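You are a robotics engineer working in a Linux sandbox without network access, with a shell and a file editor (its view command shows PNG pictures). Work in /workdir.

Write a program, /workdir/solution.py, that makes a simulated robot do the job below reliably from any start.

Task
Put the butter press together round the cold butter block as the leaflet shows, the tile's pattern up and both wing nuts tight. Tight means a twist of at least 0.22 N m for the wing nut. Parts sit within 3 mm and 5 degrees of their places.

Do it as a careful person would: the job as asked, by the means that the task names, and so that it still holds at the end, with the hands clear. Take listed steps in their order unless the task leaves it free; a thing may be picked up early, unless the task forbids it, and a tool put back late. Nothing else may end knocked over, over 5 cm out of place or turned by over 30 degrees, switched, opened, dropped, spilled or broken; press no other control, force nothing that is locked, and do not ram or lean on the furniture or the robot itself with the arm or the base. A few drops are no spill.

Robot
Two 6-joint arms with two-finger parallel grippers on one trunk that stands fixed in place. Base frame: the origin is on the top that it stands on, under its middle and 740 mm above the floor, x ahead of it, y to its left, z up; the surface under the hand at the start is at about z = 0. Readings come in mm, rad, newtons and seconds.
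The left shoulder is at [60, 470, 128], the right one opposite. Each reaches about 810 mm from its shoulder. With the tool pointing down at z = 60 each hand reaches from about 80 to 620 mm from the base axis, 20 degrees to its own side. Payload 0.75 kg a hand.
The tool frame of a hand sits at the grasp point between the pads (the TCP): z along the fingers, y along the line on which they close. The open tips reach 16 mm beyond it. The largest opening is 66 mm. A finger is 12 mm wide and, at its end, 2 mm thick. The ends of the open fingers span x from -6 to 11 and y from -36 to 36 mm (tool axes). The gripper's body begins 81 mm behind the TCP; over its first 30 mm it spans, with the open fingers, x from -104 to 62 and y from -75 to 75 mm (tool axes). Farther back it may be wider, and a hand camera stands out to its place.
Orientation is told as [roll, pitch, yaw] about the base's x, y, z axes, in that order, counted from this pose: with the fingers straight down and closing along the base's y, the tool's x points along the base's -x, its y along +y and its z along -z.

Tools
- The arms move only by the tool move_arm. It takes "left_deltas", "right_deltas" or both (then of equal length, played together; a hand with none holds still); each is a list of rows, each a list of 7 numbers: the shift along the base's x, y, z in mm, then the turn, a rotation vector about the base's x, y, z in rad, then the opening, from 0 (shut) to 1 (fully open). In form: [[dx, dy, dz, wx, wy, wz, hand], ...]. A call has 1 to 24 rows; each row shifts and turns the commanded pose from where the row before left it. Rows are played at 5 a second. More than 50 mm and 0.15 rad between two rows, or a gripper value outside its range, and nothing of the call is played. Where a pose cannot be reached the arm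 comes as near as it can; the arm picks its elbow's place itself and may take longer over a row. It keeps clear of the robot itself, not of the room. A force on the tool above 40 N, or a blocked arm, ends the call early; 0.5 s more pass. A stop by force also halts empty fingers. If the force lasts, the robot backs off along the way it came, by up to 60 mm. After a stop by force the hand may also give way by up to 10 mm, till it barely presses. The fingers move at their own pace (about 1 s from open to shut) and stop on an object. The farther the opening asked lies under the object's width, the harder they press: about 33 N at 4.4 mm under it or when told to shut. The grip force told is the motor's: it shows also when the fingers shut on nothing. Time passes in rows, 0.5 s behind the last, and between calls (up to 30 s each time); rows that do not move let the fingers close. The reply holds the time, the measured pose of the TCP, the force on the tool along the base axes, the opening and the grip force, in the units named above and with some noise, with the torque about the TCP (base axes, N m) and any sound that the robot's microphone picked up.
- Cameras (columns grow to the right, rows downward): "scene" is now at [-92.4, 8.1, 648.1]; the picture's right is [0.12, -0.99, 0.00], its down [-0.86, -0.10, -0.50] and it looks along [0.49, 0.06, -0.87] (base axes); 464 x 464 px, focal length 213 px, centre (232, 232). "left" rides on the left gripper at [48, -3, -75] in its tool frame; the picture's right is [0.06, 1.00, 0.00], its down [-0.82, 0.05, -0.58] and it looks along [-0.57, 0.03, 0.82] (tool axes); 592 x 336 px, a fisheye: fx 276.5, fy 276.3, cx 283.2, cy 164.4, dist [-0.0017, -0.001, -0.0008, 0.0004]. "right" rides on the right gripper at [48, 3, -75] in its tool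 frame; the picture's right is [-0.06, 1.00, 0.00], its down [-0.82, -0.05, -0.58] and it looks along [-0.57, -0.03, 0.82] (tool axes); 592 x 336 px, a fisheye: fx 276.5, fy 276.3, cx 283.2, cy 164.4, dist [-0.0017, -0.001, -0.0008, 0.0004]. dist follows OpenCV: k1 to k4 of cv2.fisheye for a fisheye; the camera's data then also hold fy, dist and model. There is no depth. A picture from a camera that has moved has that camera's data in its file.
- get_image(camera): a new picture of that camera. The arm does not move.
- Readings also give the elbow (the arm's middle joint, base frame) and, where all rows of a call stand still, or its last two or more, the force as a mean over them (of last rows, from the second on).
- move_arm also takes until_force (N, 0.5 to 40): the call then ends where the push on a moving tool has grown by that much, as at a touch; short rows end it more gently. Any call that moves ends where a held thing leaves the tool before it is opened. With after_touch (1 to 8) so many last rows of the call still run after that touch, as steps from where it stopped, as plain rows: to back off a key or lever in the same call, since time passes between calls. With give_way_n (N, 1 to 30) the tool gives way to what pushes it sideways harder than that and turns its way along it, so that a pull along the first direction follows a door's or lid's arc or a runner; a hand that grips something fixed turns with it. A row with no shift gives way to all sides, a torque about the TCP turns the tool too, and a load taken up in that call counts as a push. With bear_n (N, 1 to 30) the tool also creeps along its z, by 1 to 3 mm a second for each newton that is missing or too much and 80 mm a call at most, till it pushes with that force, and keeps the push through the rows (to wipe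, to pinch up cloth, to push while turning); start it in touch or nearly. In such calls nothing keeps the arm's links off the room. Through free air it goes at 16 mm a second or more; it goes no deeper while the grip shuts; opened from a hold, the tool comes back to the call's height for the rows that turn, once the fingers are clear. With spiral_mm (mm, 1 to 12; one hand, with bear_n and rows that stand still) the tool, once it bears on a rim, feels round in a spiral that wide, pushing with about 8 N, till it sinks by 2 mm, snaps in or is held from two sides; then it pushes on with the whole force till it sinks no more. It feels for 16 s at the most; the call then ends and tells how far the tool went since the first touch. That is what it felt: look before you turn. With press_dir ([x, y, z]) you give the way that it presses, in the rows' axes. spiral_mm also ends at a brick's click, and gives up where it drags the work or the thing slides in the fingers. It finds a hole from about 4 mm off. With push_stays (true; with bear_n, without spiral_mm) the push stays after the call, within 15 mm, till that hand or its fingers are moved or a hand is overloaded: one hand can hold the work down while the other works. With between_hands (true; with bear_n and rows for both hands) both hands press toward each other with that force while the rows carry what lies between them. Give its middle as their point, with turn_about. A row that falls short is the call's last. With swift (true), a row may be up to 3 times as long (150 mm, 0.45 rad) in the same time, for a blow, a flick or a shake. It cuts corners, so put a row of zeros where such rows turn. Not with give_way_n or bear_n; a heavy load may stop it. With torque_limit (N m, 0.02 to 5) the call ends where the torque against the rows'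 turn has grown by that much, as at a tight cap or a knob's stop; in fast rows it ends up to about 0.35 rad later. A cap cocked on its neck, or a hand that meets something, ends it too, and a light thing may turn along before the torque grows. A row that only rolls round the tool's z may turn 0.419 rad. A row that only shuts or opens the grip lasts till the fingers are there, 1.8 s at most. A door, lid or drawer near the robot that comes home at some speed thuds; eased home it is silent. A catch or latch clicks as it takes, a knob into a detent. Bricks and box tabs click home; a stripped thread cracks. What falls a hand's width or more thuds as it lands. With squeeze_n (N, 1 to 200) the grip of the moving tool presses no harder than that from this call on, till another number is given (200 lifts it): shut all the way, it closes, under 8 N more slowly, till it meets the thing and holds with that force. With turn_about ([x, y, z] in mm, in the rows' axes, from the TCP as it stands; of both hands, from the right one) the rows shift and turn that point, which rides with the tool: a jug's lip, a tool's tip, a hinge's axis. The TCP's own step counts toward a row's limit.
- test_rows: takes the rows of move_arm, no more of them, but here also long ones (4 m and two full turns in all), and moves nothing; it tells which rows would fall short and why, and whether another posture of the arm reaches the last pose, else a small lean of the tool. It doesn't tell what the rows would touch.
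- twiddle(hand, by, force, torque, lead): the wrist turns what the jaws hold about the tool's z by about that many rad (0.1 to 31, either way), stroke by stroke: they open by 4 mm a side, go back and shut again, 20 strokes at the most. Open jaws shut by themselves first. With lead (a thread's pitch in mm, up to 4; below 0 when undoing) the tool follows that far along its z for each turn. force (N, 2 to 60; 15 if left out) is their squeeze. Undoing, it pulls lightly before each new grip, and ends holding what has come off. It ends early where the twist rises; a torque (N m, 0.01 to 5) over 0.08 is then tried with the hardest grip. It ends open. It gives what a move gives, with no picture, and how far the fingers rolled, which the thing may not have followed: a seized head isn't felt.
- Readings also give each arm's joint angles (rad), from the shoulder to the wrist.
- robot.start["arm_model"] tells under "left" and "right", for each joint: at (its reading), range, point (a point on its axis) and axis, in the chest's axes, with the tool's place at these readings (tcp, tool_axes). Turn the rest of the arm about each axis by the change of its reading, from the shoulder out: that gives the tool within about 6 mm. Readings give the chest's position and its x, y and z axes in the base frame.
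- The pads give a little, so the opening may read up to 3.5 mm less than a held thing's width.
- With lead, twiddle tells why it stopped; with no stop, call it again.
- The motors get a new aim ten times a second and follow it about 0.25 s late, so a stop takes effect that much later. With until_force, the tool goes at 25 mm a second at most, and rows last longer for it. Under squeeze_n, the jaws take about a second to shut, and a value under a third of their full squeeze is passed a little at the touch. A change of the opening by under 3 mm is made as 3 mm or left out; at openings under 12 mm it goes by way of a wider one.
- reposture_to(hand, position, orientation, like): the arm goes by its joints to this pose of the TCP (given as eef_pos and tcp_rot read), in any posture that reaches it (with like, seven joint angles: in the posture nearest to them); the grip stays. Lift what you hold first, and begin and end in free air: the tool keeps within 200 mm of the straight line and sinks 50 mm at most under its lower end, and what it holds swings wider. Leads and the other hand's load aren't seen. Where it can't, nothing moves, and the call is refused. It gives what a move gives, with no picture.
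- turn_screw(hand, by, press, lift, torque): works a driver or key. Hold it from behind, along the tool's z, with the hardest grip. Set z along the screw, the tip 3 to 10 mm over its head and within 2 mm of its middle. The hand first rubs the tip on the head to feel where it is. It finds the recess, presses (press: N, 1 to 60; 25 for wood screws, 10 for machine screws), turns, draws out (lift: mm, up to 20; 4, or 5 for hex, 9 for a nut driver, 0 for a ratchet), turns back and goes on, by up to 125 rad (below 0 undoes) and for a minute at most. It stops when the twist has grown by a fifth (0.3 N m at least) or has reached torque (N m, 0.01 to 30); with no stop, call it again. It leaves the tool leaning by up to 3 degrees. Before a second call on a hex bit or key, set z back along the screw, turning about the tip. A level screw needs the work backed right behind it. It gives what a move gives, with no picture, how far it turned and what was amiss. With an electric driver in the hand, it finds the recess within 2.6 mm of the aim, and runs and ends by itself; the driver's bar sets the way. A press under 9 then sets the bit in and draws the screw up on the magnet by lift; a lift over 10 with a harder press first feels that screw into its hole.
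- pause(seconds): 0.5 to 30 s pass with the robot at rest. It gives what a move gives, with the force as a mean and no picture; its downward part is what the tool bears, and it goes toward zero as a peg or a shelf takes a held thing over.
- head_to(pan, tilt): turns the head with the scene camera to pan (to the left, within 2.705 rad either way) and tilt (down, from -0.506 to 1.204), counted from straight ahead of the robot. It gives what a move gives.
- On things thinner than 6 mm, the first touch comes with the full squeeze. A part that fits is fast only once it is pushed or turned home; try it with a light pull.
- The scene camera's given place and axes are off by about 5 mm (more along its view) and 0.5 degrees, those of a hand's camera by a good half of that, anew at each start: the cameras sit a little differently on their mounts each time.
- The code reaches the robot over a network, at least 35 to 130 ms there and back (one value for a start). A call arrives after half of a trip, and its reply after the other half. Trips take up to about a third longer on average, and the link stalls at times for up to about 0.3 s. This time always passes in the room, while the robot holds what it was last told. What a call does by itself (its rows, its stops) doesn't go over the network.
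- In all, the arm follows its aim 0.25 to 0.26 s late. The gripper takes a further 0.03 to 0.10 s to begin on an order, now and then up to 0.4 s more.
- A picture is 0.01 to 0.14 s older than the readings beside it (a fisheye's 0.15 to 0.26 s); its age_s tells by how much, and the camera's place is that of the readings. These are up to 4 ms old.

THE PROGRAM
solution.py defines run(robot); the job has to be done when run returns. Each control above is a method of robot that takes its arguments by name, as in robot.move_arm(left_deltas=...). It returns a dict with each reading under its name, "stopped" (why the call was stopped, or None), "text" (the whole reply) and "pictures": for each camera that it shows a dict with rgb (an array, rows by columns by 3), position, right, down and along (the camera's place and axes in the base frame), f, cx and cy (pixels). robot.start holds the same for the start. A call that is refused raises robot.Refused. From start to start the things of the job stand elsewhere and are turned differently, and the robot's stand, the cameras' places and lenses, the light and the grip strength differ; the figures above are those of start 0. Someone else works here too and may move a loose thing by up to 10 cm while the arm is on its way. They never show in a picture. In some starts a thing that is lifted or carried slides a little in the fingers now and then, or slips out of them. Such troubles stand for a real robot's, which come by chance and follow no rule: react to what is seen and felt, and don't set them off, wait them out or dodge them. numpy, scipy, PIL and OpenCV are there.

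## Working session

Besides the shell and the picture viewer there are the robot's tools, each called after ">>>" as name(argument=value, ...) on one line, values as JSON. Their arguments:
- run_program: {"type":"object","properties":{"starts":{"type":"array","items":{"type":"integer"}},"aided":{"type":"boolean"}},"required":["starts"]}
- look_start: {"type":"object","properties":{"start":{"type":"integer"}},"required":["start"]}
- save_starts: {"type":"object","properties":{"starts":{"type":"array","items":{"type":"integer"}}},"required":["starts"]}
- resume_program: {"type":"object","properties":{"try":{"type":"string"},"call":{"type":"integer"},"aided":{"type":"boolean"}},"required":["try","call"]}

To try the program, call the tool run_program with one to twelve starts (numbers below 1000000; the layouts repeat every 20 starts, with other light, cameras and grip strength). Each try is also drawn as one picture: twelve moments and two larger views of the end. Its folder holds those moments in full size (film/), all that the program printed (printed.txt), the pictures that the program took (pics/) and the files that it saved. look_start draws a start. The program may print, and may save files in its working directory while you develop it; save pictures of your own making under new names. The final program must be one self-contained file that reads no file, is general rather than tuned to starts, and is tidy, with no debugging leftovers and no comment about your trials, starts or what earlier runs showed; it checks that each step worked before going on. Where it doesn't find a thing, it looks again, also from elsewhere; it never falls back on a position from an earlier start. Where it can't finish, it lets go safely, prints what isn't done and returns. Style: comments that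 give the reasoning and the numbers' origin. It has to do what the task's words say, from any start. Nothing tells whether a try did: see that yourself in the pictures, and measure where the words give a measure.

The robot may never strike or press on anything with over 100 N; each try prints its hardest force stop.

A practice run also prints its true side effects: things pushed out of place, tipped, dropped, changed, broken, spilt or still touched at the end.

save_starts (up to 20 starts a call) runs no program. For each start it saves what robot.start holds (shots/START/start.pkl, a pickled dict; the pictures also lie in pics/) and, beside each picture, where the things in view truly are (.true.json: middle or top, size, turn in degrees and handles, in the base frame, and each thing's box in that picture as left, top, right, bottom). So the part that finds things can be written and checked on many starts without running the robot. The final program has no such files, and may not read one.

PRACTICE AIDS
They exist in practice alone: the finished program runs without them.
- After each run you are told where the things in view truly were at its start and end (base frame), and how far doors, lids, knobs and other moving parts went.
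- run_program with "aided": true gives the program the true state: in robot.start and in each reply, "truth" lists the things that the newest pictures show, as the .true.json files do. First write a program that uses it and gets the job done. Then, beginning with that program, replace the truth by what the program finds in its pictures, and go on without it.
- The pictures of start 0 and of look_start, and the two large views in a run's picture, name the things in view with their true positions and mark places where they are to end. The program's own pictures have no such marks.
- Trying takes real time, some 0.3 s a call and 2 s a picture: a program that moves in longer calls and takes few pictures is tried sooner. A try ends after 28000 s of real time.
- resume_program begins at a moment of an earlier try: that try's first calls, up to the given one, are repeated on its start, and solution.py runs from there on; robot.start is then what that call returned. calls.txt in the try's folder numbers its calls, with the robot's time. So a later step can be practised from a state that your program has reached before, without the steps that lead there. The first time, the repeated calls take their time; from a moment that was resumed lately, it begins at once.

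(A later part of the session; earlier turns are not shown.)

View /workdir/v/all0.png

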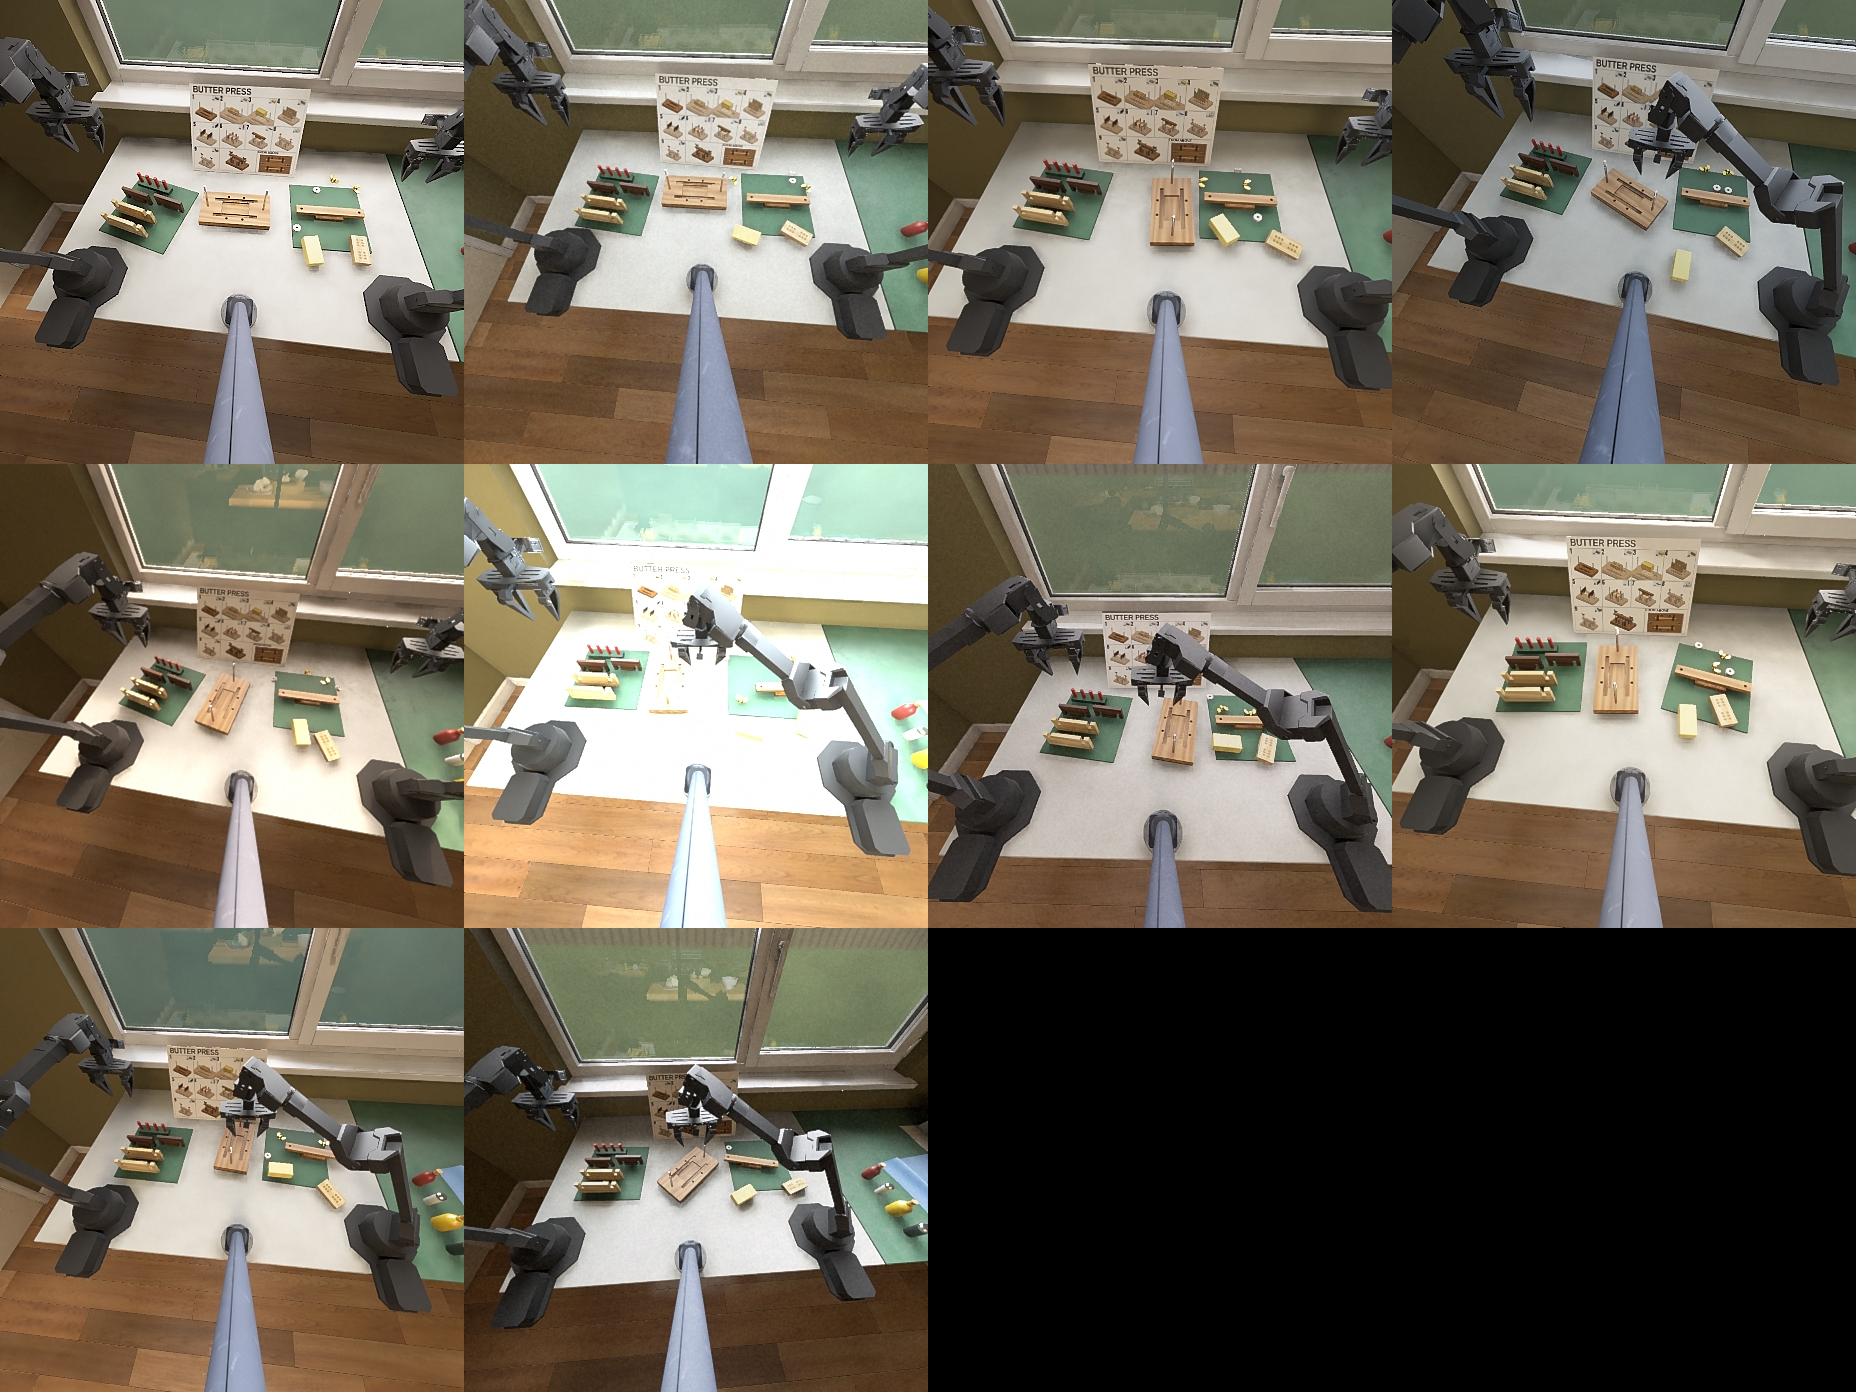

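View /workdir/v/all1.png

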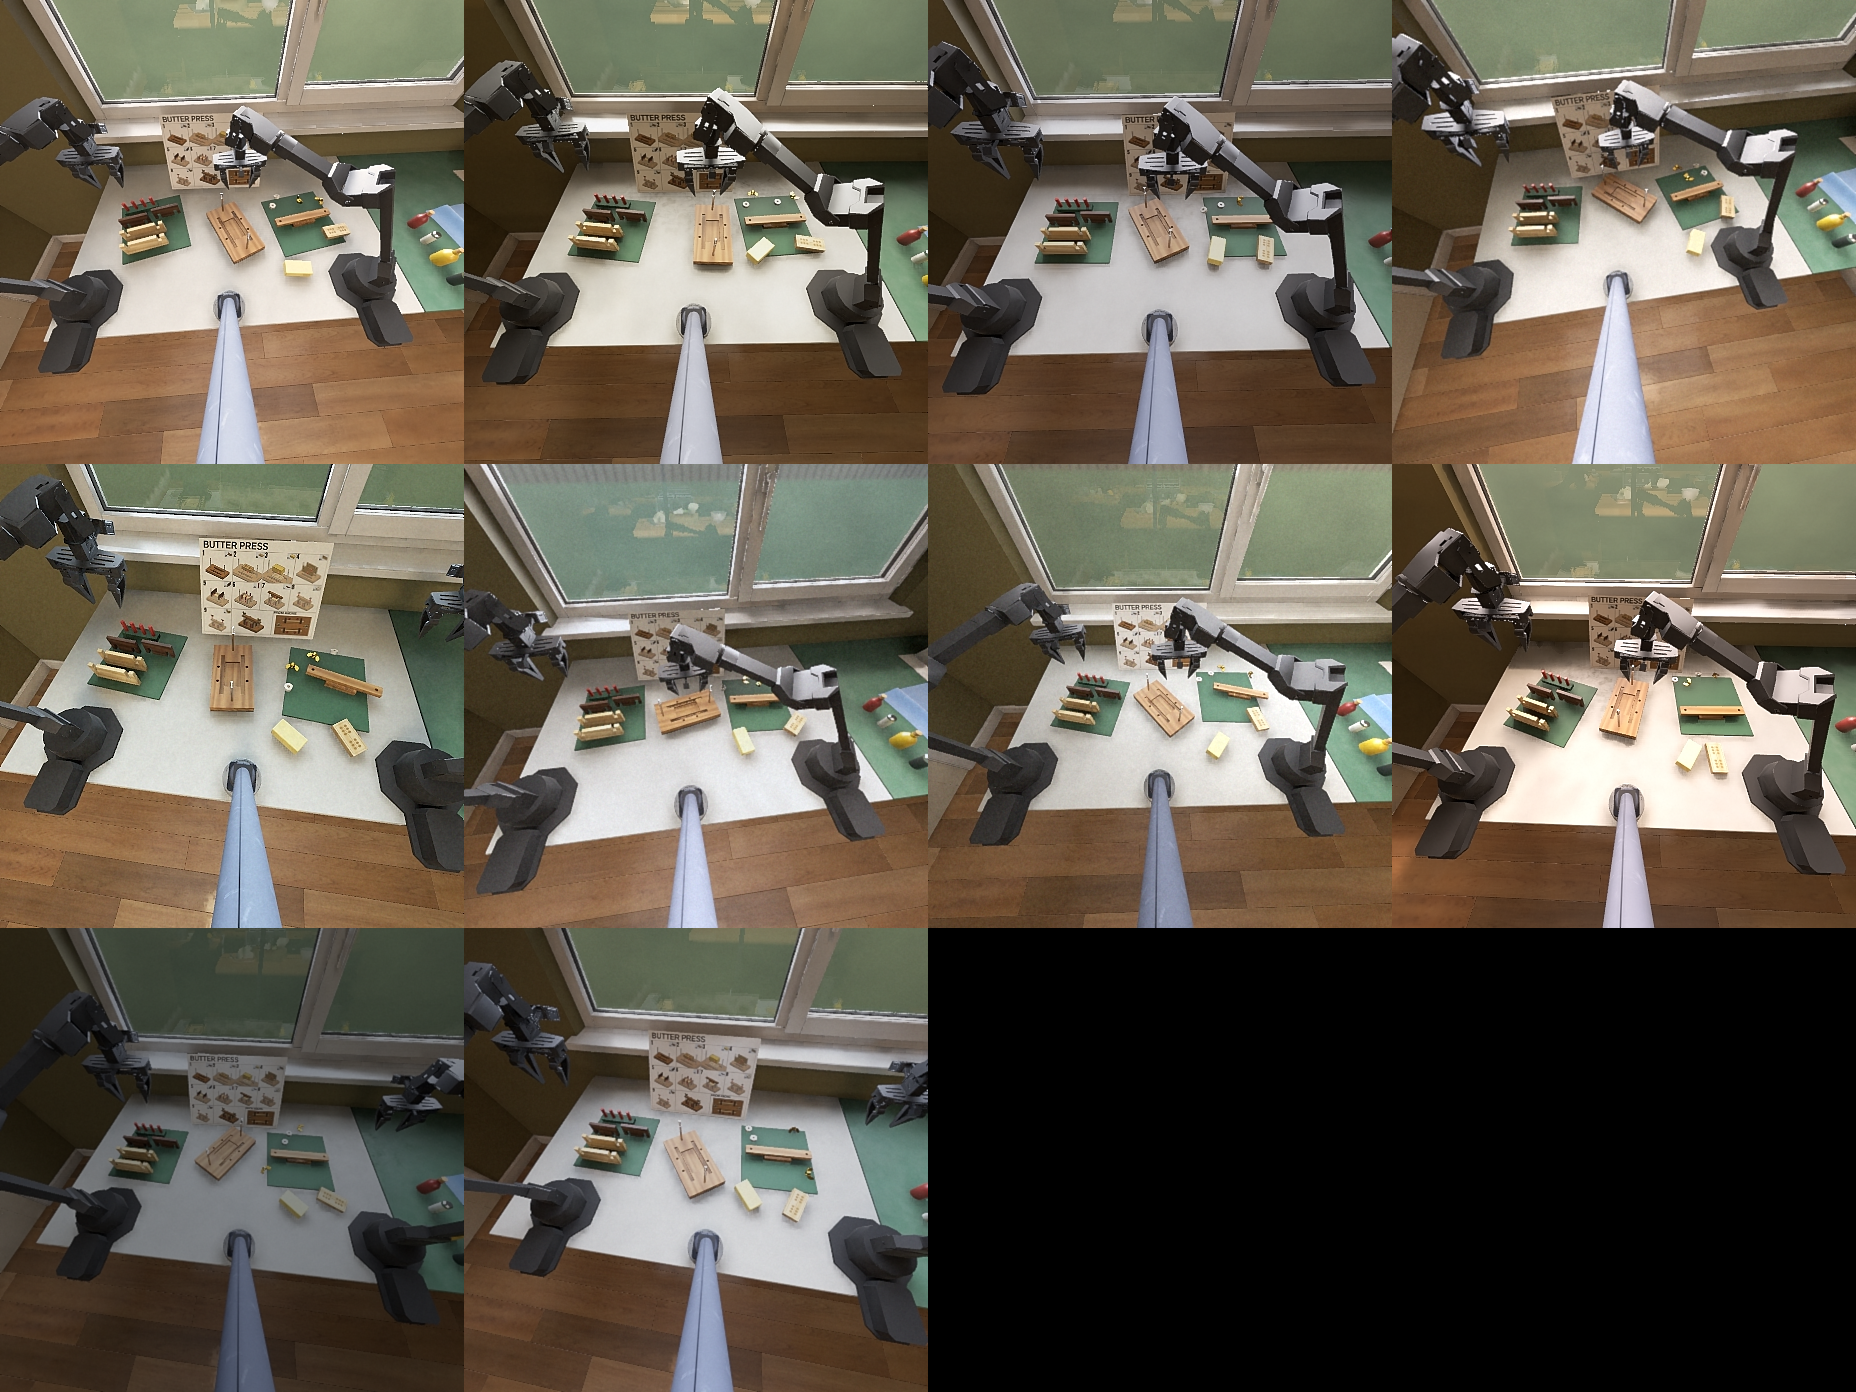

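```bash
cd /workdir; python3 -c "
import json,pickle
for s in range(20):
    d=json.load(open(f'shots/{s}/pics/000_scene.true.json'))
    st=pickle.load(open(f'shots/{s}/start.pkl','rb'))
    o=f'{s:2d} n{len(d[\"things\"])} '
    for n,k in [('butter press base','B'),('cold butter block','bu'),('pattern tile','ti'),('plunger bar','pl'),('spacer collar','c'),('wing nut','w')]:
        for t in d['things']:
            if t['name']==n: o+=f'{k}({t[\"centre\"][0]:.0f},{t[\"centre\"][1]:.0f},{t[\"centre\"][2]:.0f} y{t[\"yaw\"]:.0f} t{t[\"tilt\"]}) '
    print(o)
for s in range(20):
    st=pickle.load(open(f'shots/{s}/start.pkl','rb'))
    p=st['pictures']
    print(s,st['left_eef_pos'],st['right_eef_pos'],p['scene']['f'],p['left']['f'],p['left']['cx'],p['left']['cy'],p['right']['f'],st['arm_model']['left']['point'][1],st['chest position'], st['head pan, tilt'])
"
```

```text
 0 n16 B(355,46,68 y-89 t0) bu(215,-218,23 y11 t7) ti(237,-375,18 y179 t0) pl(373,-289,23 y-89 t0) c(302,-174,14 y2 t0) c(481,-257,14 y-133 t0) w(554,-336,9 y-126 t90) w(505,-414,17 y-12 t90) 
 1 n16 B(344,46,68 y-90 t0) bu(167,-146,23 y72 t15) ti(187,-327,18 y-122 t0) pl(320,-272,23 y-90 t0) c(466,-355,11 y-94 t30) c(424,-348,14 y-94 t0) w(418,-109,9 y47 t90) w(391,-399,17 y-141 t90) 
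 2 n16 B(322,1,68 y-177 t0) bu(253,-163,25 y32 t0) ti(220,-345,17 y-117 t9) pl(370,-222,23 y-90 t0) c(515,-233,12 y176 t32) c(312,-278,14 y-62 t0) w(445,-257,17 y-9 t90) w(445,-102,17 y-19 t90) 
 3 n16 B(319,80,68 y65 t0) bu(102,-129,17 y-4 t0) ti(216,-287,16 y-123 t8) pl(370,-222,23 y-90 t0) c(422,-275,14 y1 t0) c(425,-234,14 y180 t0) w(514,-278,10 y-76 t86) w(512,-187,17 y116 t90) 
 4 n16 B(305,109,68 y167 t0) bu(213,-187,23 y-171 t7) ti(182,-279,14 y-155 t5) pl(370,-222,23 y-90 t0) c(455,-85,11 y-21 t29) c(449,-359,11 y-93 t28) w(523,-237,9 y3 t90) w(474,-307,17 y127 t90) 
 5 n16 B(344,127,68 y-176 t0) bu(172,-161,17 y-103 t0) ti(215,-348,16 y159 t7) pl(345,-307,23 y-85 t0) c(474,-283,14 y135 t0) c(488,-86,11 y-111 t32) w(290,-138,17 y69 t90) w(504,-357,9 y150 t90) 
 6 n16 B(321,-48,68 y171 t0) bu(259,-212,25 y84 t0) ti(243,-345,18 y-26 t0) pl(347,-306,23 y-91 t0) c(470,-188,14 y10 t0) c(496,-343,10 y-25 t23) w(395,-331,17 y92 t90) w(408,-226,17 y-72 t90) 
 7 n16 B(337,67,68 y4 t0) bu(198,-152,22 y-180 t6) ti(243,-259,18 y15 t0) pl(348,-236,23 y-104 t0) c(391,-303,14 y156 t0) c(497,-209,14 y2 t0) w(460,-294,17 y49 t90) w(406,-261,17 y-1 t90) 
 8 n16 B(381,30,68 y-7 t0) bu(270,-151,25 y-92 t0) ti(190,-334,16 y-143 t6) pl(367,-294,23 y-99 t0) c(340,-105,14 y-95 t0) w(448,-166,17 y44 t90) w(427,-351,17 y81 t90) 
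 9 n16 B(328,-8,68 y-45 t0) bu(207,-218,22 y115 t7) ti(238,-441,18 y-69 t0) pl(365,-284,23 y-103 t0) c(459,-205,14 y126 t0) c(498,-458,11 y-31 t31) w(445,-442,17 y-65 t90) w(526,-405,8 y116 t117) 
10 n16 B(293,-37,68 y-156 t0) bu(115,-253,17 y-96 t0) ti(258,-445,18 y98 t0) pl(327,-324,23 y-79 t0) c(463,-246,11 y-7 t27) c(407,-216,14 y-142 t0) w(427,-341,21 y-169 t0) w(420,-432,17 y-159 t90) 
11 n16 B(311,-72,68 y178 t0) bu(228,-234,25 y130 t0) ti(259,-422,18 y-101 t0) pl(360,-316,23 y-86 t0) c(449,-220,14 y94 t0) c(462,-355,14 y36 t0) w(494,-433,17 y29 t90) w(516,-262,9 y-96 t90) 
12 n16 B(349,4,68 y-155 t0) bu(244,-201,25 y162 t0) ti(248,-373,18 y-18 t0) pl(370,-322,23 y-90 t0) c(437,-185,11 y102 t29) c(457,-257,14 y-166 t0) w(478,-341,17 y-17 t90) w(503,-468,8 y21 t117) 
13 n16 B(365,-72,68 y-133 t0) bu(115,-309,17 y150 t0) ti(249,-485,18 y-21 t0) pl(338,-383,23 y-79 t0) c(444,-456,14 y37 t0) c(498,-438,11 y64 t29) w(498,-347,9 y-84 t90) w(428,-377,17 y33 t90) 
14 n16 B(324,63,68 y-174 t0) bu(134,-124,17 y-129 t0) ti(152,-296,15 y-148 t5) pl(339,-295,23 y74 t0) c(475,-288,11 y149 t29) c(303,-123,14 y-84 t0) w(439,-211,17 y-119 t90) w(384,-136,17 y-98 t90) 
15 n16 B(342,-14,68 y-77 t0) bu(181,-210,21 y-169 t5) ti(230,-436,18 y-49 t0) pl(360,-320,23 y-92 t0) c(451,-190,13 y97 t40) c(491,-460,11 y160 t32) w(453,-359,21 y178 t0) w(485,-305,17 y-8 t90) 
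16 n16 B(312,-21,68 y-142 t0) bu(135,-222,17 y140 t0) ti(242,-408,18 y-170 t0) pl(378,-371,23 y-105 t0) c(461,-200,14 y78 t0) c(499,-265,14 y79 t0) w(542,-330,9 y-150 t90) w(496,-467,8 y-31 t121) 
17 n16 B(340,10,68 y167 t0) bu(149,-202,17 y146 t0) ti(145,-294,10 y1 t0) pl(316,-312,23 y92 t0) c(481,-198,14 y157 t0) w(466,-251,17 y140 t90) w(519,-385,9 y-39 t90) 
18 n16 B(371,86,68 y146 t0) bu(160,-183,17 y49 t0) ti(192,-327,14 y65 t6) pl(370,-222,23 y-90 t0) c(504,-193,14 y-162 t0) c(450,-171,14 y10 t0) w(301,-84,9 y-58 t90) w(553,-253,9 y-21 t90) 
19 n16 B(286,83,68 y34 t0) bu(181,-119,22 y35 t5) ti(173,-274,14 y-25 t4) pl(362,-226,23 y-89 t0) c(430,-140,14 y-12 t0) c(476,-120,14 y-114 t0) w(296,-337,17 y4 t90) w(495,-303,16 y-80 t117) 
0 [326.4, 434.1, 283.0] [394.3, -469.8, 201.8] 213.3 276.5 283.2 164.4 276.5 [60.0, 470.0, 0.0] [-0.1, 0.0, 127.9] [0.12, 1.052]
1 [371.4, 438.9, 286.5] [394.7, -470.3, 202.3] 186.8 276.5 283.2 164.4 276.5 [60.0, 470.0, 0.0] [0.1, 0.1, 128.0] [0.068, 1.168]
2 [339.3, 429.8, 319.1] [394.6, -469.4, 202.1] 226.6 276.5 283.2 164.4 276.5 [60.0, 470.0, 0.0] [-0.1, -0.0, 128.0] [0.075, 1.091]
3 [264.8, 324.6, 353.0] [287.6, 7.0, 209.1] 204.6 276.5 283.2 164.4 276.5 [60.0, 470.0, 0.0] [0.0, 0.1, 128.1] [0.197, 1.141]
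4 [317.0, 380.2, 276.7] [394.7, -469.8, 202.0] 184.6 276.5 283.2 164.4 276.5 [60.0, 470.0, 0.0] [0.0, -0.2, 128.1] [0.161, 0.981]
5 [323.7, 423.0, 312.7] [287.3, 3.3, 218.9] 206.1 276.5 283.2 164.4 276.5 [60.0, 470.0, 0.0] [0.1, -0.1, 127.9] [0.066, 1.025]
6 [323.4, 266.0, 296.4] [287.3, 3.5, 221.8] 208.3 276.5 283.2 164.4 276.5 [60.0, 470.0, 0.0] [0.1, -0.1, 127.7] [0.019, 0.866]
7 [322.5, 360.9, 260.2] [394.7, -469.5, 201.8] 234.1 276.5 283.2 164.4 276.5 [60.0, 470.0, 0.0] [-0.1, 0.1, 128.1] [0.082, 1.052]
8 [410.9, 439.1, 243.6] [287.7, -5.6, 218.7] 180.8 276.5 283.2 164.4 276.5 [60.0, 470.0, 0.0] [-0.1, -0.0, 128.1] [0.089, 1.012]
9 [353.6, 380.7, 280.1] [286.1, -27.9, 256.9] 176.7 276.5 283.2 164.4 276.5 [60.0, 470.0, 0.0] [0.1, -0.0, 128.0] [-0.07, 0.932]
10 [343.2, 339.7, 251.8] [346.9, -57.5, 219.0] 181.3 276.5 283.2 164.4 276.5 [60.0, 470.0, 0.0] [0.1, -0.0, 128.2] [-0.07, 1.04]
11 [360.2, 324.3, 287.7] [284.8, -39.1, 268.6] 197.4 276.5 283.2 164.4 276.5 [60.0, 470.0, 0.0] [0.0, 0.0, 128.1] [-0.01, 0.998]
12 [287.1, 305.4, 337.3] [284.7, -37.2, 264.5] 204.4 276.5 283.2 164.4 276.5 [60.0, 470.0, 0.0] [0.0, 0.1, 128.2] [-0.03, 0.984]
13 [314.4, 277.0, 314.3] [340.7, -85.1, 219.7] 177.7 276.5 283.2 164.4 276.5 [60.0, 470.0, 0.0] [0.0, -0.1, 127.9] [-0.143, 1.129]
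14 [331.9, 371.3, 280.8] [394.9, -469.6, 202.3] 222.6 276.5 283.2 164.4 276.5 [60.0, 470.0, 0.0] [0.2, 0.1, 128.1] [0.12, 1.077]
15 [326.9, 362.6, 293.8] [285.7, -23.7, 218.1] 182.8 276.5 283.2 164.4 276.5 [60.0, 470.0, 0.0] [-0.1, 0.1, 127.9] [-0.112, 0.909]
16 [362.9, 285.9, 252.5] [282.4, -51.5, 244.9] 173.9 276.5 283.2 164.4 276.5 [60.0, 470.0, 0.0] [0.1, -0.1, 128.1] [-0.019, 0.96]
17 [297.8, 294.7, 340.6] [285.4, -33.7, 246.6] 194.3 276.5 283.2 164.4 276.5 [60.0, 470.0, 0.0] [0.1, 0.1, 128.0] [0.024, 0.929]
18 [309.7, 330.3, 326.5] [394.8, -470.3, 201.9] 179.7 276.5 283.2 164.4 276.5 [60.0, 470.0, 0.0] [0.0, 0.1, 127.9] [0.103, 0.974]
19 [309.5, 451.5, 313.9] [394.4, -469.0, 201.6] 197.2 276.5 283.2 164.4 276.5 [60.0, 470.0, 0.0] [0.1, 0.1, 128.0] [0.147, 1.021]
```

```bash
cd /workdir; cat > solution.py <<'EOF'
import numpy as np, pickle, time, os, sys
from scipy.spatial.transform import Rotation as Ro
R0=np.diag([-1.,1,-1])
def rot(rpy): return Ro.from_euler('xyz',rpy).as_matrix()@R0
class Arm:
    def __init__(s,robot,h):
        s.r=robot;s.h=h;s.p=np.array(robot.start[h+'_eef_pos']);s.R=rot(robot.start[h+'_tcp_rot']);s.g=1.
    def go(s,p,rpy,**kw):
        p=np.array(p,float);R=rot(rpy)
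        w=Ro.from_matrix(R@s.R.T).as_rotvec();d=p-s.p
        n=int(max(1,np.ceil(np.linalg.norm(d)/40),np.ceil(np.linalg.norm(w)/0.14)))
        rows=[[*(d/n),*(w/n),s.g]]*n
        rows=[list(map(float,r)) for r in rows]
        for i in range(0,n,24):
            t=time.time()
            o=s.r.move_arm(**{s.h+'_deltas':rows[i:i+24]},**kw)
        s.p=p;s.R=R
        print('go',p,rpy,'->',o[s.h+'_eef_pos'],o[s.h+'_tcp_rot'],o[s.h+'_wrist_force'],o['stopped'],list(o['pictures'].keys()),round(time.time()-t,2))
        return o
def run(robot):
    print(os.getcwd(),os.listdir('.'),[a for a in dir(robot) if a[0]!='_'], os.path.exists('/workdir/v'))
    L=Arm(robot,'left');R=Arm(robot,'right')
    out=[]
    def pic(h):
        t=time.time()
        o=robot.get_image(camera=h); out.append(o); print('pic',round(time.time()-t,2),list(o.keys()) if len(out)==1 else '')
        return o
    o=R.go([380,-300,260],[0,0,0]); print(o['text']); print(o.keys())
    o=pic('right'); print(o['text']); print(o.get('truth'))
    R.go([400,0,330],[0,-0.7,0]);pic('right')
    for y in (-70,20,110):
        for z in (270,190):
            R.go([470,y,z],[0,-0.7,0]);pic('right')
    print(robot.test_rows(right_deltas=[[500,0,0,0,0,0,1]])['text'])
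    pickle.dump(out,open('out.pkl','wb'))
EOF
```

```text
(no output)
```

>>> run_program(starts=[0], aided=true)

```text
start 0: the program ran to its end; ended at 12 s after 17 calls; force stops 0; side effects: none; picture: runs/002_start0/film.png
truly, at the start (base frame, mm): butter press base middle [355.0, 46.0, 68.0], turned -89.0 degrees; pattern tile middle [237.0, -375.0, 18.0], turned 179.0 degrees; cold butter block middle [215.0, -218.0, 23.0], turned 11.0 degrees; long side board middle [237.0, 411.0, 40.0], turned -105.0 degrees; short end board middle [365.0, 411.0, 36.0], turned -105.0 degrees; spacer collar middle [302.0, -174.0, 14.0], turned 2.0 degrees; long side board middle [293.0, 397.0, 40.0], turned -105.0 degrees; short end board middle [345.0, 286.0, 36.0], turned -105.0 degrees; spacer collar middle [481.0, -257.0, 14.0], turned -133.0 degrees; red peg middle [447.0, 422.0, 39.0], turned 75.0 degrees; red peg middle [438.0, 388.0, 39.0], turned 75.0 degrees; red peg middle [428.0, 353.0, 39.0], turned 75.0 degrees; red peg middle [419.0, 318.0, 39.0], turned 75.0 degrees; plunger bar middle [373.0, -289.0, 23.0], turned -89.0 degrees; wing nut middle [554.0, -336.0, 9.0], turned -126.0 degrees; wing nut middle [505.0, -414.0, 17.0], turned -12.0 degrees
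truly, at the end (base frame, mm): butter press base middle [355.0, 46.0, 68.0], turned -89.0 degrees; pattern tile middle [237.0, -375.0, 18.0], turned 179.0 degrees; cold butter block middle [215.0, -218.0, 23.0], turned 11.0 degrees; long side board middle [237.0, 411.0, 40.0], turned -105.0 degrees; short end board middle [365.0, 411.0, 36.0], turned -105.0 degrees; spacer collar middle [302.0, -174.0, 14.0], turned 2.0 degrees; long side board middle [293.0, 397.0, 40.0], turned -105.0 degrees; short end board middle [345.0, 286.0, 36.0], turned -105.0 degrees; spacer collar middle [481.0, -257.0, 14.0], turned -133.0 degrees; red peg middle [447.0, 422.0, 39.0], turned 75.0 degrees; red peg middle [438.0, 388.0, 39.0], turned 75.0 degrees; red peg middle [428.0, 353.0, 39.0], turned 75.0 degrees; red peg middle [419.0, 318.0, 39.0], turned 75.0 degrees; plunger bar middle [373.0, -289.0, 23.0], turned -89.0 degrees; wing nut middle [554.0, -336.0, 9.0], turned -126.0 degrees; wing nut middle [505.0, -414.0, 17.0], turned -12.0 degrees
me': 'spacer collar', 'centre': [302.0, -174.0, 14.0], 'size': [26.0, 25.0, 12.0], 'yaw': 2.0, 'tilt': 0, 'foot_top_z': [8.0, 20.0]}, {'name': 'long side board', 'centre': [293.0, 397.0, 40.0], 'size': [156.0, 12.0, 64.0], 'yaw': -105.0, 'tilt': 0, 'foot_top_z': [8.0, 72.0]}, {'name': 'short end board', 'centre': [345.0, 286.0, 36.0], 'size': [108.0, 12.0, 56.0], 'yaw': -105.0, 'tilt': 0, 'foot_top_z': [8.0, 64.0]}, {'name': 'spacer collar', 'centre': [481.0, -257.0, 14.0], 'size': [26.0, 25.0, 12.0], 'yaw': -133.0, 'tilt': 0, 'foot_top_z': [8.0, 20.0]}, {'name': 'red peg', 'centre': [447.0, 422.0, 39.0], 'size': [14.0, 14.0, 62.0], 'yaw': 75.0, 'tilt': 0, 'foot_top_z': [8.0, 70.0]}, {'name': 'red peg', 'centre': [438.0, 388.0, 39.0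], 'size': [14.0, 14.0, 62.0], 'yaw': 75.0, 'tilt': 0, 'foot_top_z': [8.0, 70.0]}, {'name': 'red peg', 'centre': [428.0, 353.0, 39.0], 'size': [14.0, 14.0, 62.0], 'yaw': 75.0, 'tilt': 0, 'foot_top_z': [8.0, 70.0]}, {'name': 'red peg', 'centre': [419.0, 318.0, 39.0], 'size': [14.0, 14.0, 62.0], 'yaw': 75.0, 'tilt': 0, 'foot_top_z': [8.0, 70.0]}, {'name': 'plunger bar', 'centre': [373.0, -289.0, 23.0], 'size': [236.0, 53.0, 30.0], 'yaw': -89.0, 'tilt': 0, 'foot_top_z': [8.0, 38.0]}, {'name': 'wing nut', 'centre': [554.0, -336.0, 9.0], 'size': [44.0, 18.0, 25.0], 'yaw': -126.0, 'tilt': 90, 'foot_top_z': [-7.0, 24.0]}, {'name': 'wing nut', 'centre': [505.0, -414.0, 17.0], 'size': [44.0, 18.0, 25.0], 'yaw': -12.0, 'tilt': 90, 'foot_top_z': [8.0, 26.0]}]
go [400.   0. 330.] [0, -0.7, 0] -> [401.2, -36.7, 318.6] [-0.023, -0.616, 0.005] [-2.1, -3.9, -2.9] None [] 1.26
pic 0.62 
go [470. -70. 270.] [0, -0.7, 0] -> [471.2, -104.8, 248.6] [-0.035, -0.606, 0.011] [5.8, 8.4, 3.3] None [] 0.77
pic 0.67 
go [470. -70. 190.] [0, -0.7, 0] -> [467.4, -108.0, 172.8] [-0.032, -0.606, 0.016] [4.8, 5.7, 1.3] None [] 0.5
pic 0.58 
go [470.  20. 270.] [0, -0.7, 0] -> [471.6, -28.7, 244.3] [-0.031, -0.607, 0.01] [-3.9, -5.3, -1.2] None [] 0.8
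pic 0.58 
go [470.  20. 190.] [0, -0.7, 0] -> [471.7, -27.5, 158.3] [-0.038, -0.606, 0.018] [8.1, 10.4, 2.2] None [] 0.62
pic 0.58 
go [470. 110. 270.] [0, -0.7, 0] -> [468.1, 3.2, 192.0] [-0.033, -0.611, 0.012] [-2.9, -5.4, -1.0] None [] 0.54
pic 0.56 
go [470. 110. 190.] [0, -0.7, 0] -> [467.0, 3.3, 104.8] [-0.044, -0.604, 0.023] [6.9, 12.7, 0.0] None [] 0.66
pic 0.64 
right hand would fall short: row 1 (row 1: the arm is stretched; short by 449.0 mm and 0.0 rad; no clear posture reaches the last pose from here)
```

```bash
cd /workdir; ls -R runs/002_start0 | head -40; cut -c1-600 runs/002_start0/printed.txt | head -60; cat runs/002_start0/calls.txt | cut -c1-250
```

```text
runs/002_start0:
calls.txt
film
film.png
out.pkl
pics
printed.txt
solution.py

runs/002_start0/film:
00_0s.png
01_0s.png
02_6s.png
03_6s.png
04_6s.png
05_6s.png
06_12s.png
07_12s.png
08_12s.png
09_12s.png
10_12s.png
11_12s.png

runs/002_start0/pics:
000_left.json
000_left.png
000_right.json
000_right.png
000_scene.json
000_scene.png
002_right.json
002_right.png
004_right.json
004_right.png
007_right.json
007_right.png
009_right.json
009_right.png
011_right.json
011_right.png
/workdir/runs/002_start0 ['.link', 'solution.py', 'printed.txt', 'pics'] ['Refused', 'start'] True
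go [ 380. -300.  260.] [0, 0, 0] -> [379.4, -302.3, 258.7] [-0.01, 0.007, 0.003] [-4.9, -3.5, -3.8] None [] 0.83
t: 1.6
left_eef_pos: [326.7, 434.8, 282.9]
left_tcp_rot: [0.005, 0.016, 0.0]
left_wrist_force: [1.5, -0.2, 1.6]
left_torque: [-0.03, 0.07, -0.04]
left_gripper_width: 66.0
left_grip_force: 0.0
left_joint angles: [0.134, -0.274, 0.0, 1.677, -0.003, 1.754, 0.133]
left_elbow: [36.9, 473.0, 432.9]
right_eef_pos: [379.4, -302.3, 258.7]
right_tcp_rot: [-0.01, 0.007, 0.003]
right_wrist_force: [-4.9, -3.5, -3.8]
right_torque: [0.02, 0.03, 0.08]
right_gripper_width: 66.0
right_grip_force: 0.2
right_joint angles: [0.487, 0.016, 0.0, 1.45, -0.005, 1.686, 0.482]
right_elbow: [117.2, -439.9, 427.3]
right joints allow a turn about the tool's z of: [2.443, -3.491]
chest position: [-0.1, 0.0, 127.9]
chest axes: [[1.0, 0.0, 0.0], [0.0, 1.0, 0.0], [0.0, 0.0, 1.0]]
head pan, tilt: [0.12, 1.052]
dict_keys(['stopped', 'text', 't', 'left_eef_pos', 'left_tcp_rot', 'left_wrist_force', 'left_torque', 'left_gripper_width', 'left_grip_force', 'left_joint angles', 'left_elbow', 'right_eef_pos', 'right_tcp_rot', 'right_wrist_force', 'right_torque', 'right_gripper_width', 'right_grip_force', 'right_joint angles', 'right_elbow', "right joints allow a turn about the tool's z of", 'chest position', 'chest axes', 'head pan, tilt', 'truth', 'pictures'])
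pic 0.75 ['stopped', 'text', 'taken', 'truth', 'pictures']
taken
[{'name': 'butter press base', 'centre': [355.0, 46.0, 68.0], 'size': [250.0, 136.0, 136.0], 'yaw': -89.0, 'tilt': 0, 'foot_top_z': [0.0, 137.0]}, {'name': 'pattern tile', 'centre': [237.0, -375.0, 18.0], 'size': [98.0, 50.0, 20.0], 'yaw': 179.0, 'tilt': 0, 'foot_top_z': [8.0, 28.0]}, {'name': 'cold butter block', 'centre': [215.0, -218.0, 23.0], 'size': [92.0, 48.0, 34.0], 'yaw': 11.0, 'tilt': 7, 'foot_top_z': [0.0, 46.0]}, {'name': 'long side board', 'centre': [237.0, 411.0, 40.0], 'size': [156.0, 12.0, 64.0], 'yaw': -105.0, 'tilt': 0, 'foot_top_z': [8.0, 72.0]}, {'name': 'short end board', 
go [400.   0. 330.] [0, -0.7, 0] -> [401.2, -36.7, 318.6] [-0.023, -0.616, 0.005] [-2.1, -3.9, -2.9] None [] 1.26
pic 0.62 
go [470. -70. 270.] [0, -0.7, 0] -> [471.2, -104.8, 248.6] [-0.035, -0.606, 0.011] [5.8, 8.4, 3.3] None [] 0.77
pic 0.67 
go [470. -70. 190.] [0, -0.7, 0] -> [467.4, -108.0, 172.8] [-0.032, -0.606, 0.016] [4.8, 5.7, 1.3] None [] 0.5
pic 0.58 
go [470.  20. 270.] [0, -0.7, 0] -> [471.6, -28.7, 244.3] [-0.031, -0.607, 0.01] [-3.9, -5.3, -1.2] None [] 0.8
pic 0.58 
go [470.  20. 190.] [0, -0.7, 0] -> [471.7, -27.5, 158.3] [-0.038, -0.606, 0.018] [8.1, 10.4, 2.2] None [] 0.62
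pic 0.58 
go [470. 110. 270.] [0, -0.7, 0] -> [468.1, 3.2, 192.0] [-0.033, -0.611, 0.012] [-2.9, -5.4, -1.0] None [] 0.54
pic 0.56 
go [470. 110. 190.] [0, -0.7, 0] -> [467.0, 3.3, 104.8] [-0.044, -0.604, 0.023] [6.9, 12.7, 0.0] None [] 0.66
pic 0.64 
right hand would fall short: row 1 (row 1: the arm is stretched; short by 449.0 mm and 0.0 rad; no clear posture reaches the last pose from here)
1 1.6 s move_arm
2 1.6 s get_image
3 4.0 s move_arm
4 4.1 s get_image
5 5.5 s move_arm
6 5.6 s get_image
7 6.5 s move_arm
8 6.6 s get_image
9 8.1 s move_arm
10 8.1 s get_image
11 9.3 s move_arm
12 9.3 s get_image
13 10.3 s move_arm
14 10.4 s get_image
15 11.6 s move_arm
16 11.7 s get_image
17 11.7 s test_rows
```

```bash
cd /workdir; cat > mont.py <<'EOF'
import sys
from PIL import Image, ImageDraw
def mont(files,out,cols=2,scale=1.0,rot=False,crop=None):
    ims=[Image.open(f).convert('RGB') for f in files]
    if crop: ims=[i.crop(crop) for i in ims]
    if rot: ims=[i.rotate(180) for i in ims]
    ims=[i.resize((int(i.width*scale),int(i.height*scale)),Image.LANCZOS) for i in ims]
    w=max(i.width for i in ims);h=max(i.height for i in ims)
    W=Image.new('RGB',(w*cols,h*((len(ims)+cols-1)//cols)))
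    for k,(i,f) in enumerate(zip(ims,files)):
        ImageDraw.Draw(i).text((3,3),f.split('/')[-1][:-4],fill=(255,0,255))
        W.paste(i,((k%cols)*w,(k//cols)*h))
    W.save(out)
if __name__=='__main__':
    import argparse
    a=argparse.ArgumentParser();a.add_argument('files',nargs='+');a.add_argument('-c',type=int,default=2);a.add_argument('-s',type=float,default=1);a.add_argument('-r',action='store_true');a.add_argument('-o',default='/workdir/v/a.png');a.add_argument('--crop',type=int,nargs=4)
    a=a.parse_args();mont(a.files,a.o,a.c,a.s,a.r,a.crop)
EOF
ls runs/002_start0/pics/*.png | wc -l; python3 mont.py runs/002_start0/pics/0{02,04,09,11,13,15}_right.png -r -c 2 -s 1.3
```

```text
11
```

View /workdir/v/a.png

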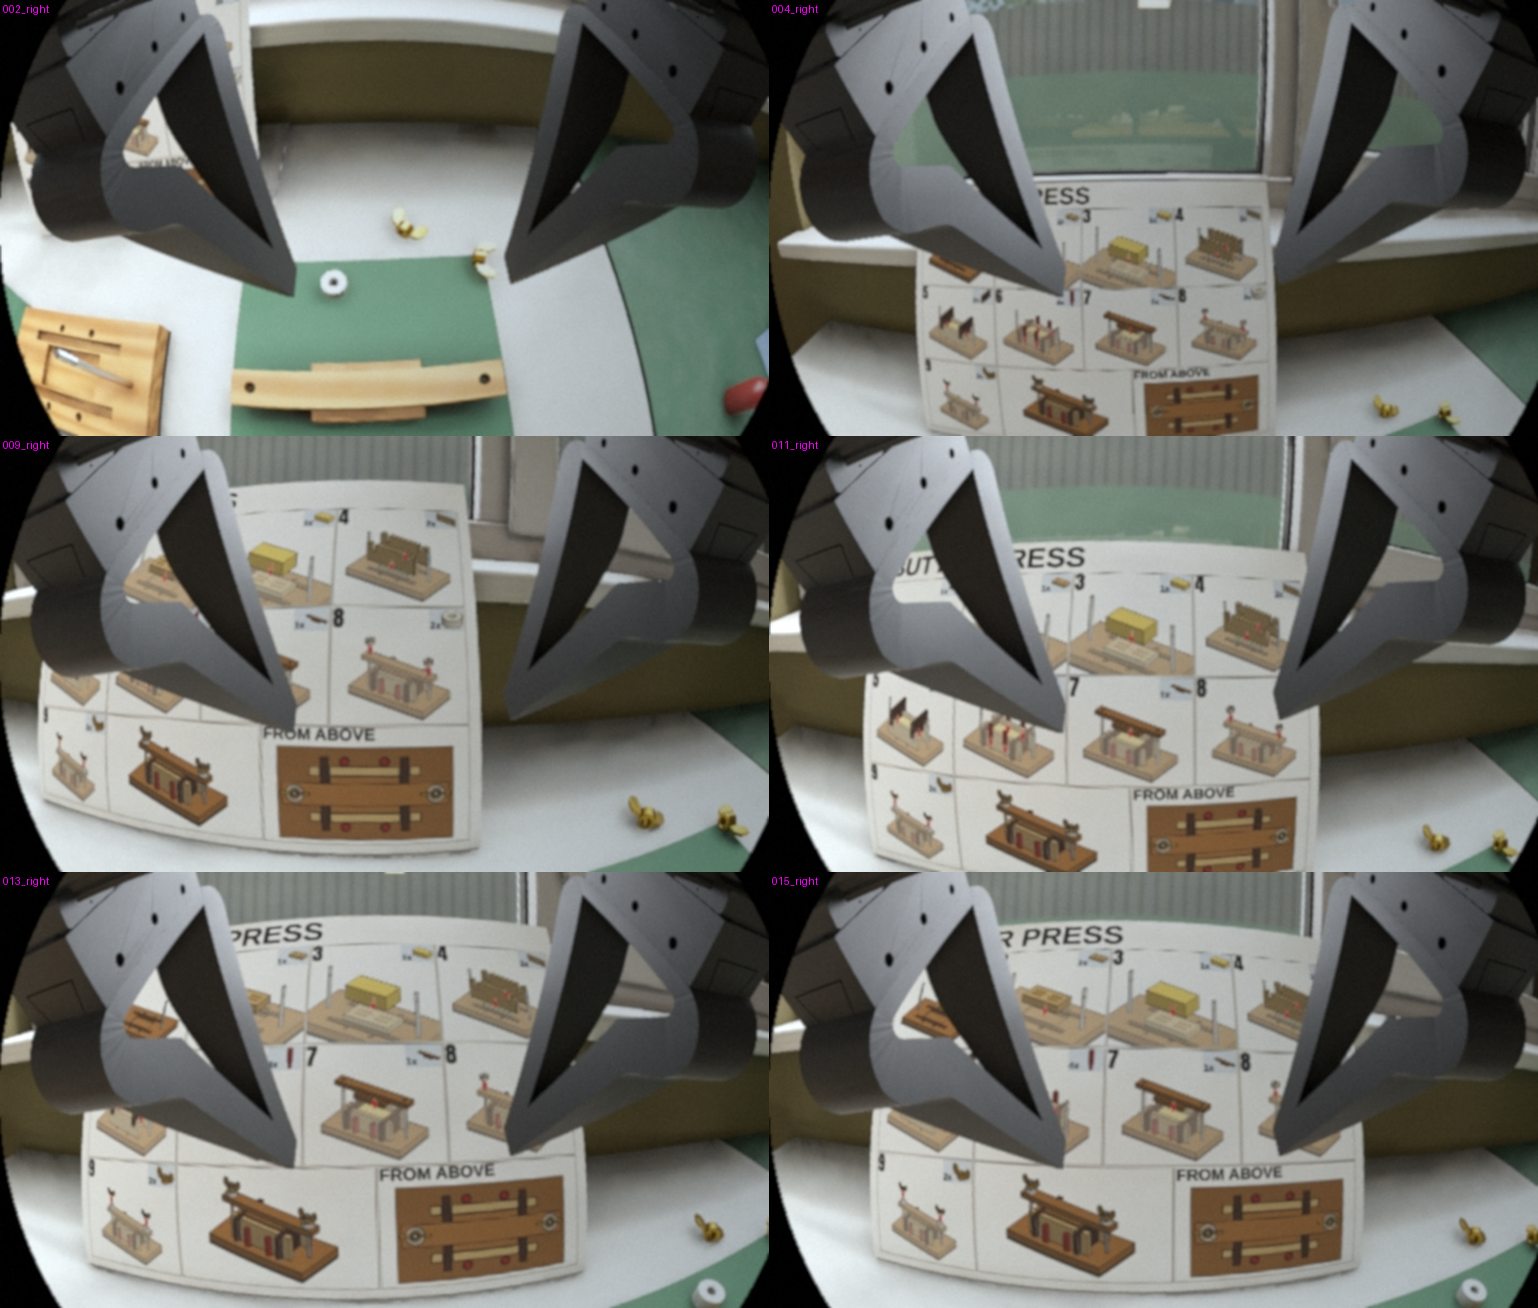

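```bash
cd /workdir; python3 -c "
import cv2,numpy as np,pickle
for s in range(20):
    st=pickle.load(open(f'shots/{s}/start.pkl','rb'))
    o=f'{s:2d}'
    for c in ('left','right','scene'):
        g=cv2.cvtColor(st['pictures'][c]['rgb'],cv2.COLOR_RGB2GRAY).astype(np.float32)
        def gm(x): return np.hypot(cv2.Sobel(x,-1,1,0),cv2.Sobel(x,-1,0,1))
        a=gm(g);b=gm(cv2.GaussianBlur(g,(0,0),1.5));m=b>np.percentile(b,98)
        n=np.median(np.abs(g-cv2.medianBlur(g,3))[b<np.percentile(b,50)]); n=np.std((g-cv2.GaussianBlur(g,(0,0),2))[b<np.percentile(b,50)])
        o+=f' | {c} sharp {np.percentile(a[m],90)/np.percentile(b[m],90):.2f} noise {n:.1f} p50 {np.percentile(g,50):.0f} p90 {np.percentile(g,90):.0f}'
    print(o)
"; python3 mont.py shots/{5,6,9,13,18,14}/pics/000_{left,right}.png -r -c 3 -s 0.9
```

```text
 0 | left sharp 1.99 noise 1.5 p50 76 p90 228 | right sharp 1.46 noise 1.3 p50 96 p90 206 | scene sharp 2.91 noise 3.2 p50 113 p90 227
 1 | left sharp 1.75 noise 1.9 p50 85 p90 208 | right sharp 1.65 noise 1.0 p50 90 p90 187 | scene sharp 2.56 noise 3.6 p50 111 p90 222
 2 | left sharp 2.09 noise 2.1 p50 88 p90 213 | right sharp 1.80 noise 1.1 p50 96 p90 211 | scene sharp 2.58 noise 3.5 p50 106 p90 207
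 3 | left sharp 1.77 noise 1.5 p50 75 p90 171 | right sharp 1.74 noise 3.0 p50 124 p90 219 | scene sharp 2.71 noise 3.0 p50 83 p90 170
 4 | left sharp 2.07 noise 2.3 p50 60 p90 169 | right sharp 1.69 noise 1.5 p50 87 p90 203 | scene sharp 2.00 noise 2.5 p50 101 p90 226
 5 | left sharp 1.75 noise 2.1 p50 76 p90 187 | right sharp 1.72 noise 2.8 p50 93 p90 171 | scene sharp 2.28 noise 2.7 p50 215 p90 255
 6 | left sharp 1.85 noise 1.9 p50 95 p90 220 | right sharp 1.86 noise 2.7 p50 127 p90 217 | scene sharp 2.50 noise 3.3 p50 109 p90 196
 7 | left sharp 1.92 noise 2.0 p50 87 p90 206 | right sharp 1.66 noise 1.0 p50 106 p90 224 | scene sharp 2.57 noise 3.3 p50 131 p90 223
 8 | left sharp 1.78 noise 2.4 p50 74 p90 174 | right sharp 1.82 noise 1.9 p50 101 p90 198 | scene sharp 2.44 noise 2.5 p50 103 p90 196
 9 | left sharp 1.70 noise 1.6 p50 71 p90 212 | right sharp 1.67 noise 2.2 p50 88 p90 182 | scene sharp 2.15 noise 3.2 p50 90 p90 206
10 | left sharp 1.98 noise 1.6 p50 78 p90 176 | right sharp 1.50 noise 1.7 p50 89 p90 157 | scene sharp 2.50 noise 3.4 p50 128 p90 211
11 | left sharp 1.83 noise 1.9 p50 70 p90 188 | right sharp 1.67 noise 2.1 p50 116 p90 230 | scene sharp 2.31 noise 3.2 p50 90 p90 218
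12 | left sharp 1.63 noise 1.6 p50 62 p90 202 | right sharp 1.83 noise 3.0 p50 109 p90 236 | scene sharp 2.34 noise 2.6 p50 87 p90 194
13 | left sharp 1.73 noise 1.4 p50 78 p90 153 | right sharp 1.58 noise 2.0 p50 86 p90 153 | scene sharp 2.06 noise 3.3 p50 119 p90 222
14 | left sharp 1.55 noise 1.3 p50 80 p90 175 | right sharp 1.74 noise 1.8 p50 107 p90 203 | scene sharp 3.08 noise 4.4 p50 117 p90 207
15 | left sharp 1.78 noise 1.5 p50 85 p90 205 | right sharp 1.85 noise 3.0 p50 99 p90 168 | scene sharp 2.10 noise 3.4 p50 122 p90 213
16 | left sharp 1.60 noise 2.0 p50 84 p90 206 | right sharp 1.78 noise 2.5 p50 144 p90 240 | scene sharp 2.29 noise 3.4 p50 113 p90 209
17 | left sharp 2.02 noise 2.0 p50 62 p90 195 | right sharp 1.74 noise 2.1 p50 110 p90 243 | scene sharp 2.27 noise 2.8 p50 103 p90 240
18 | left sharp 1.69 noise 2.0 p50 89 p90 201 | right sharp 1.71 noise 1.3 p50 87 p90 211 | scene sharp 2.05 noise 1.3 p50 59 p90 120
19 | left sharp 1.47 noise 1.6 p50 72 p90 207 | right sharp 2.08 noise 1.7 p50 101 p90 252 | scene sharp 2.08 noise 2.1 p50 93 p90 200
```

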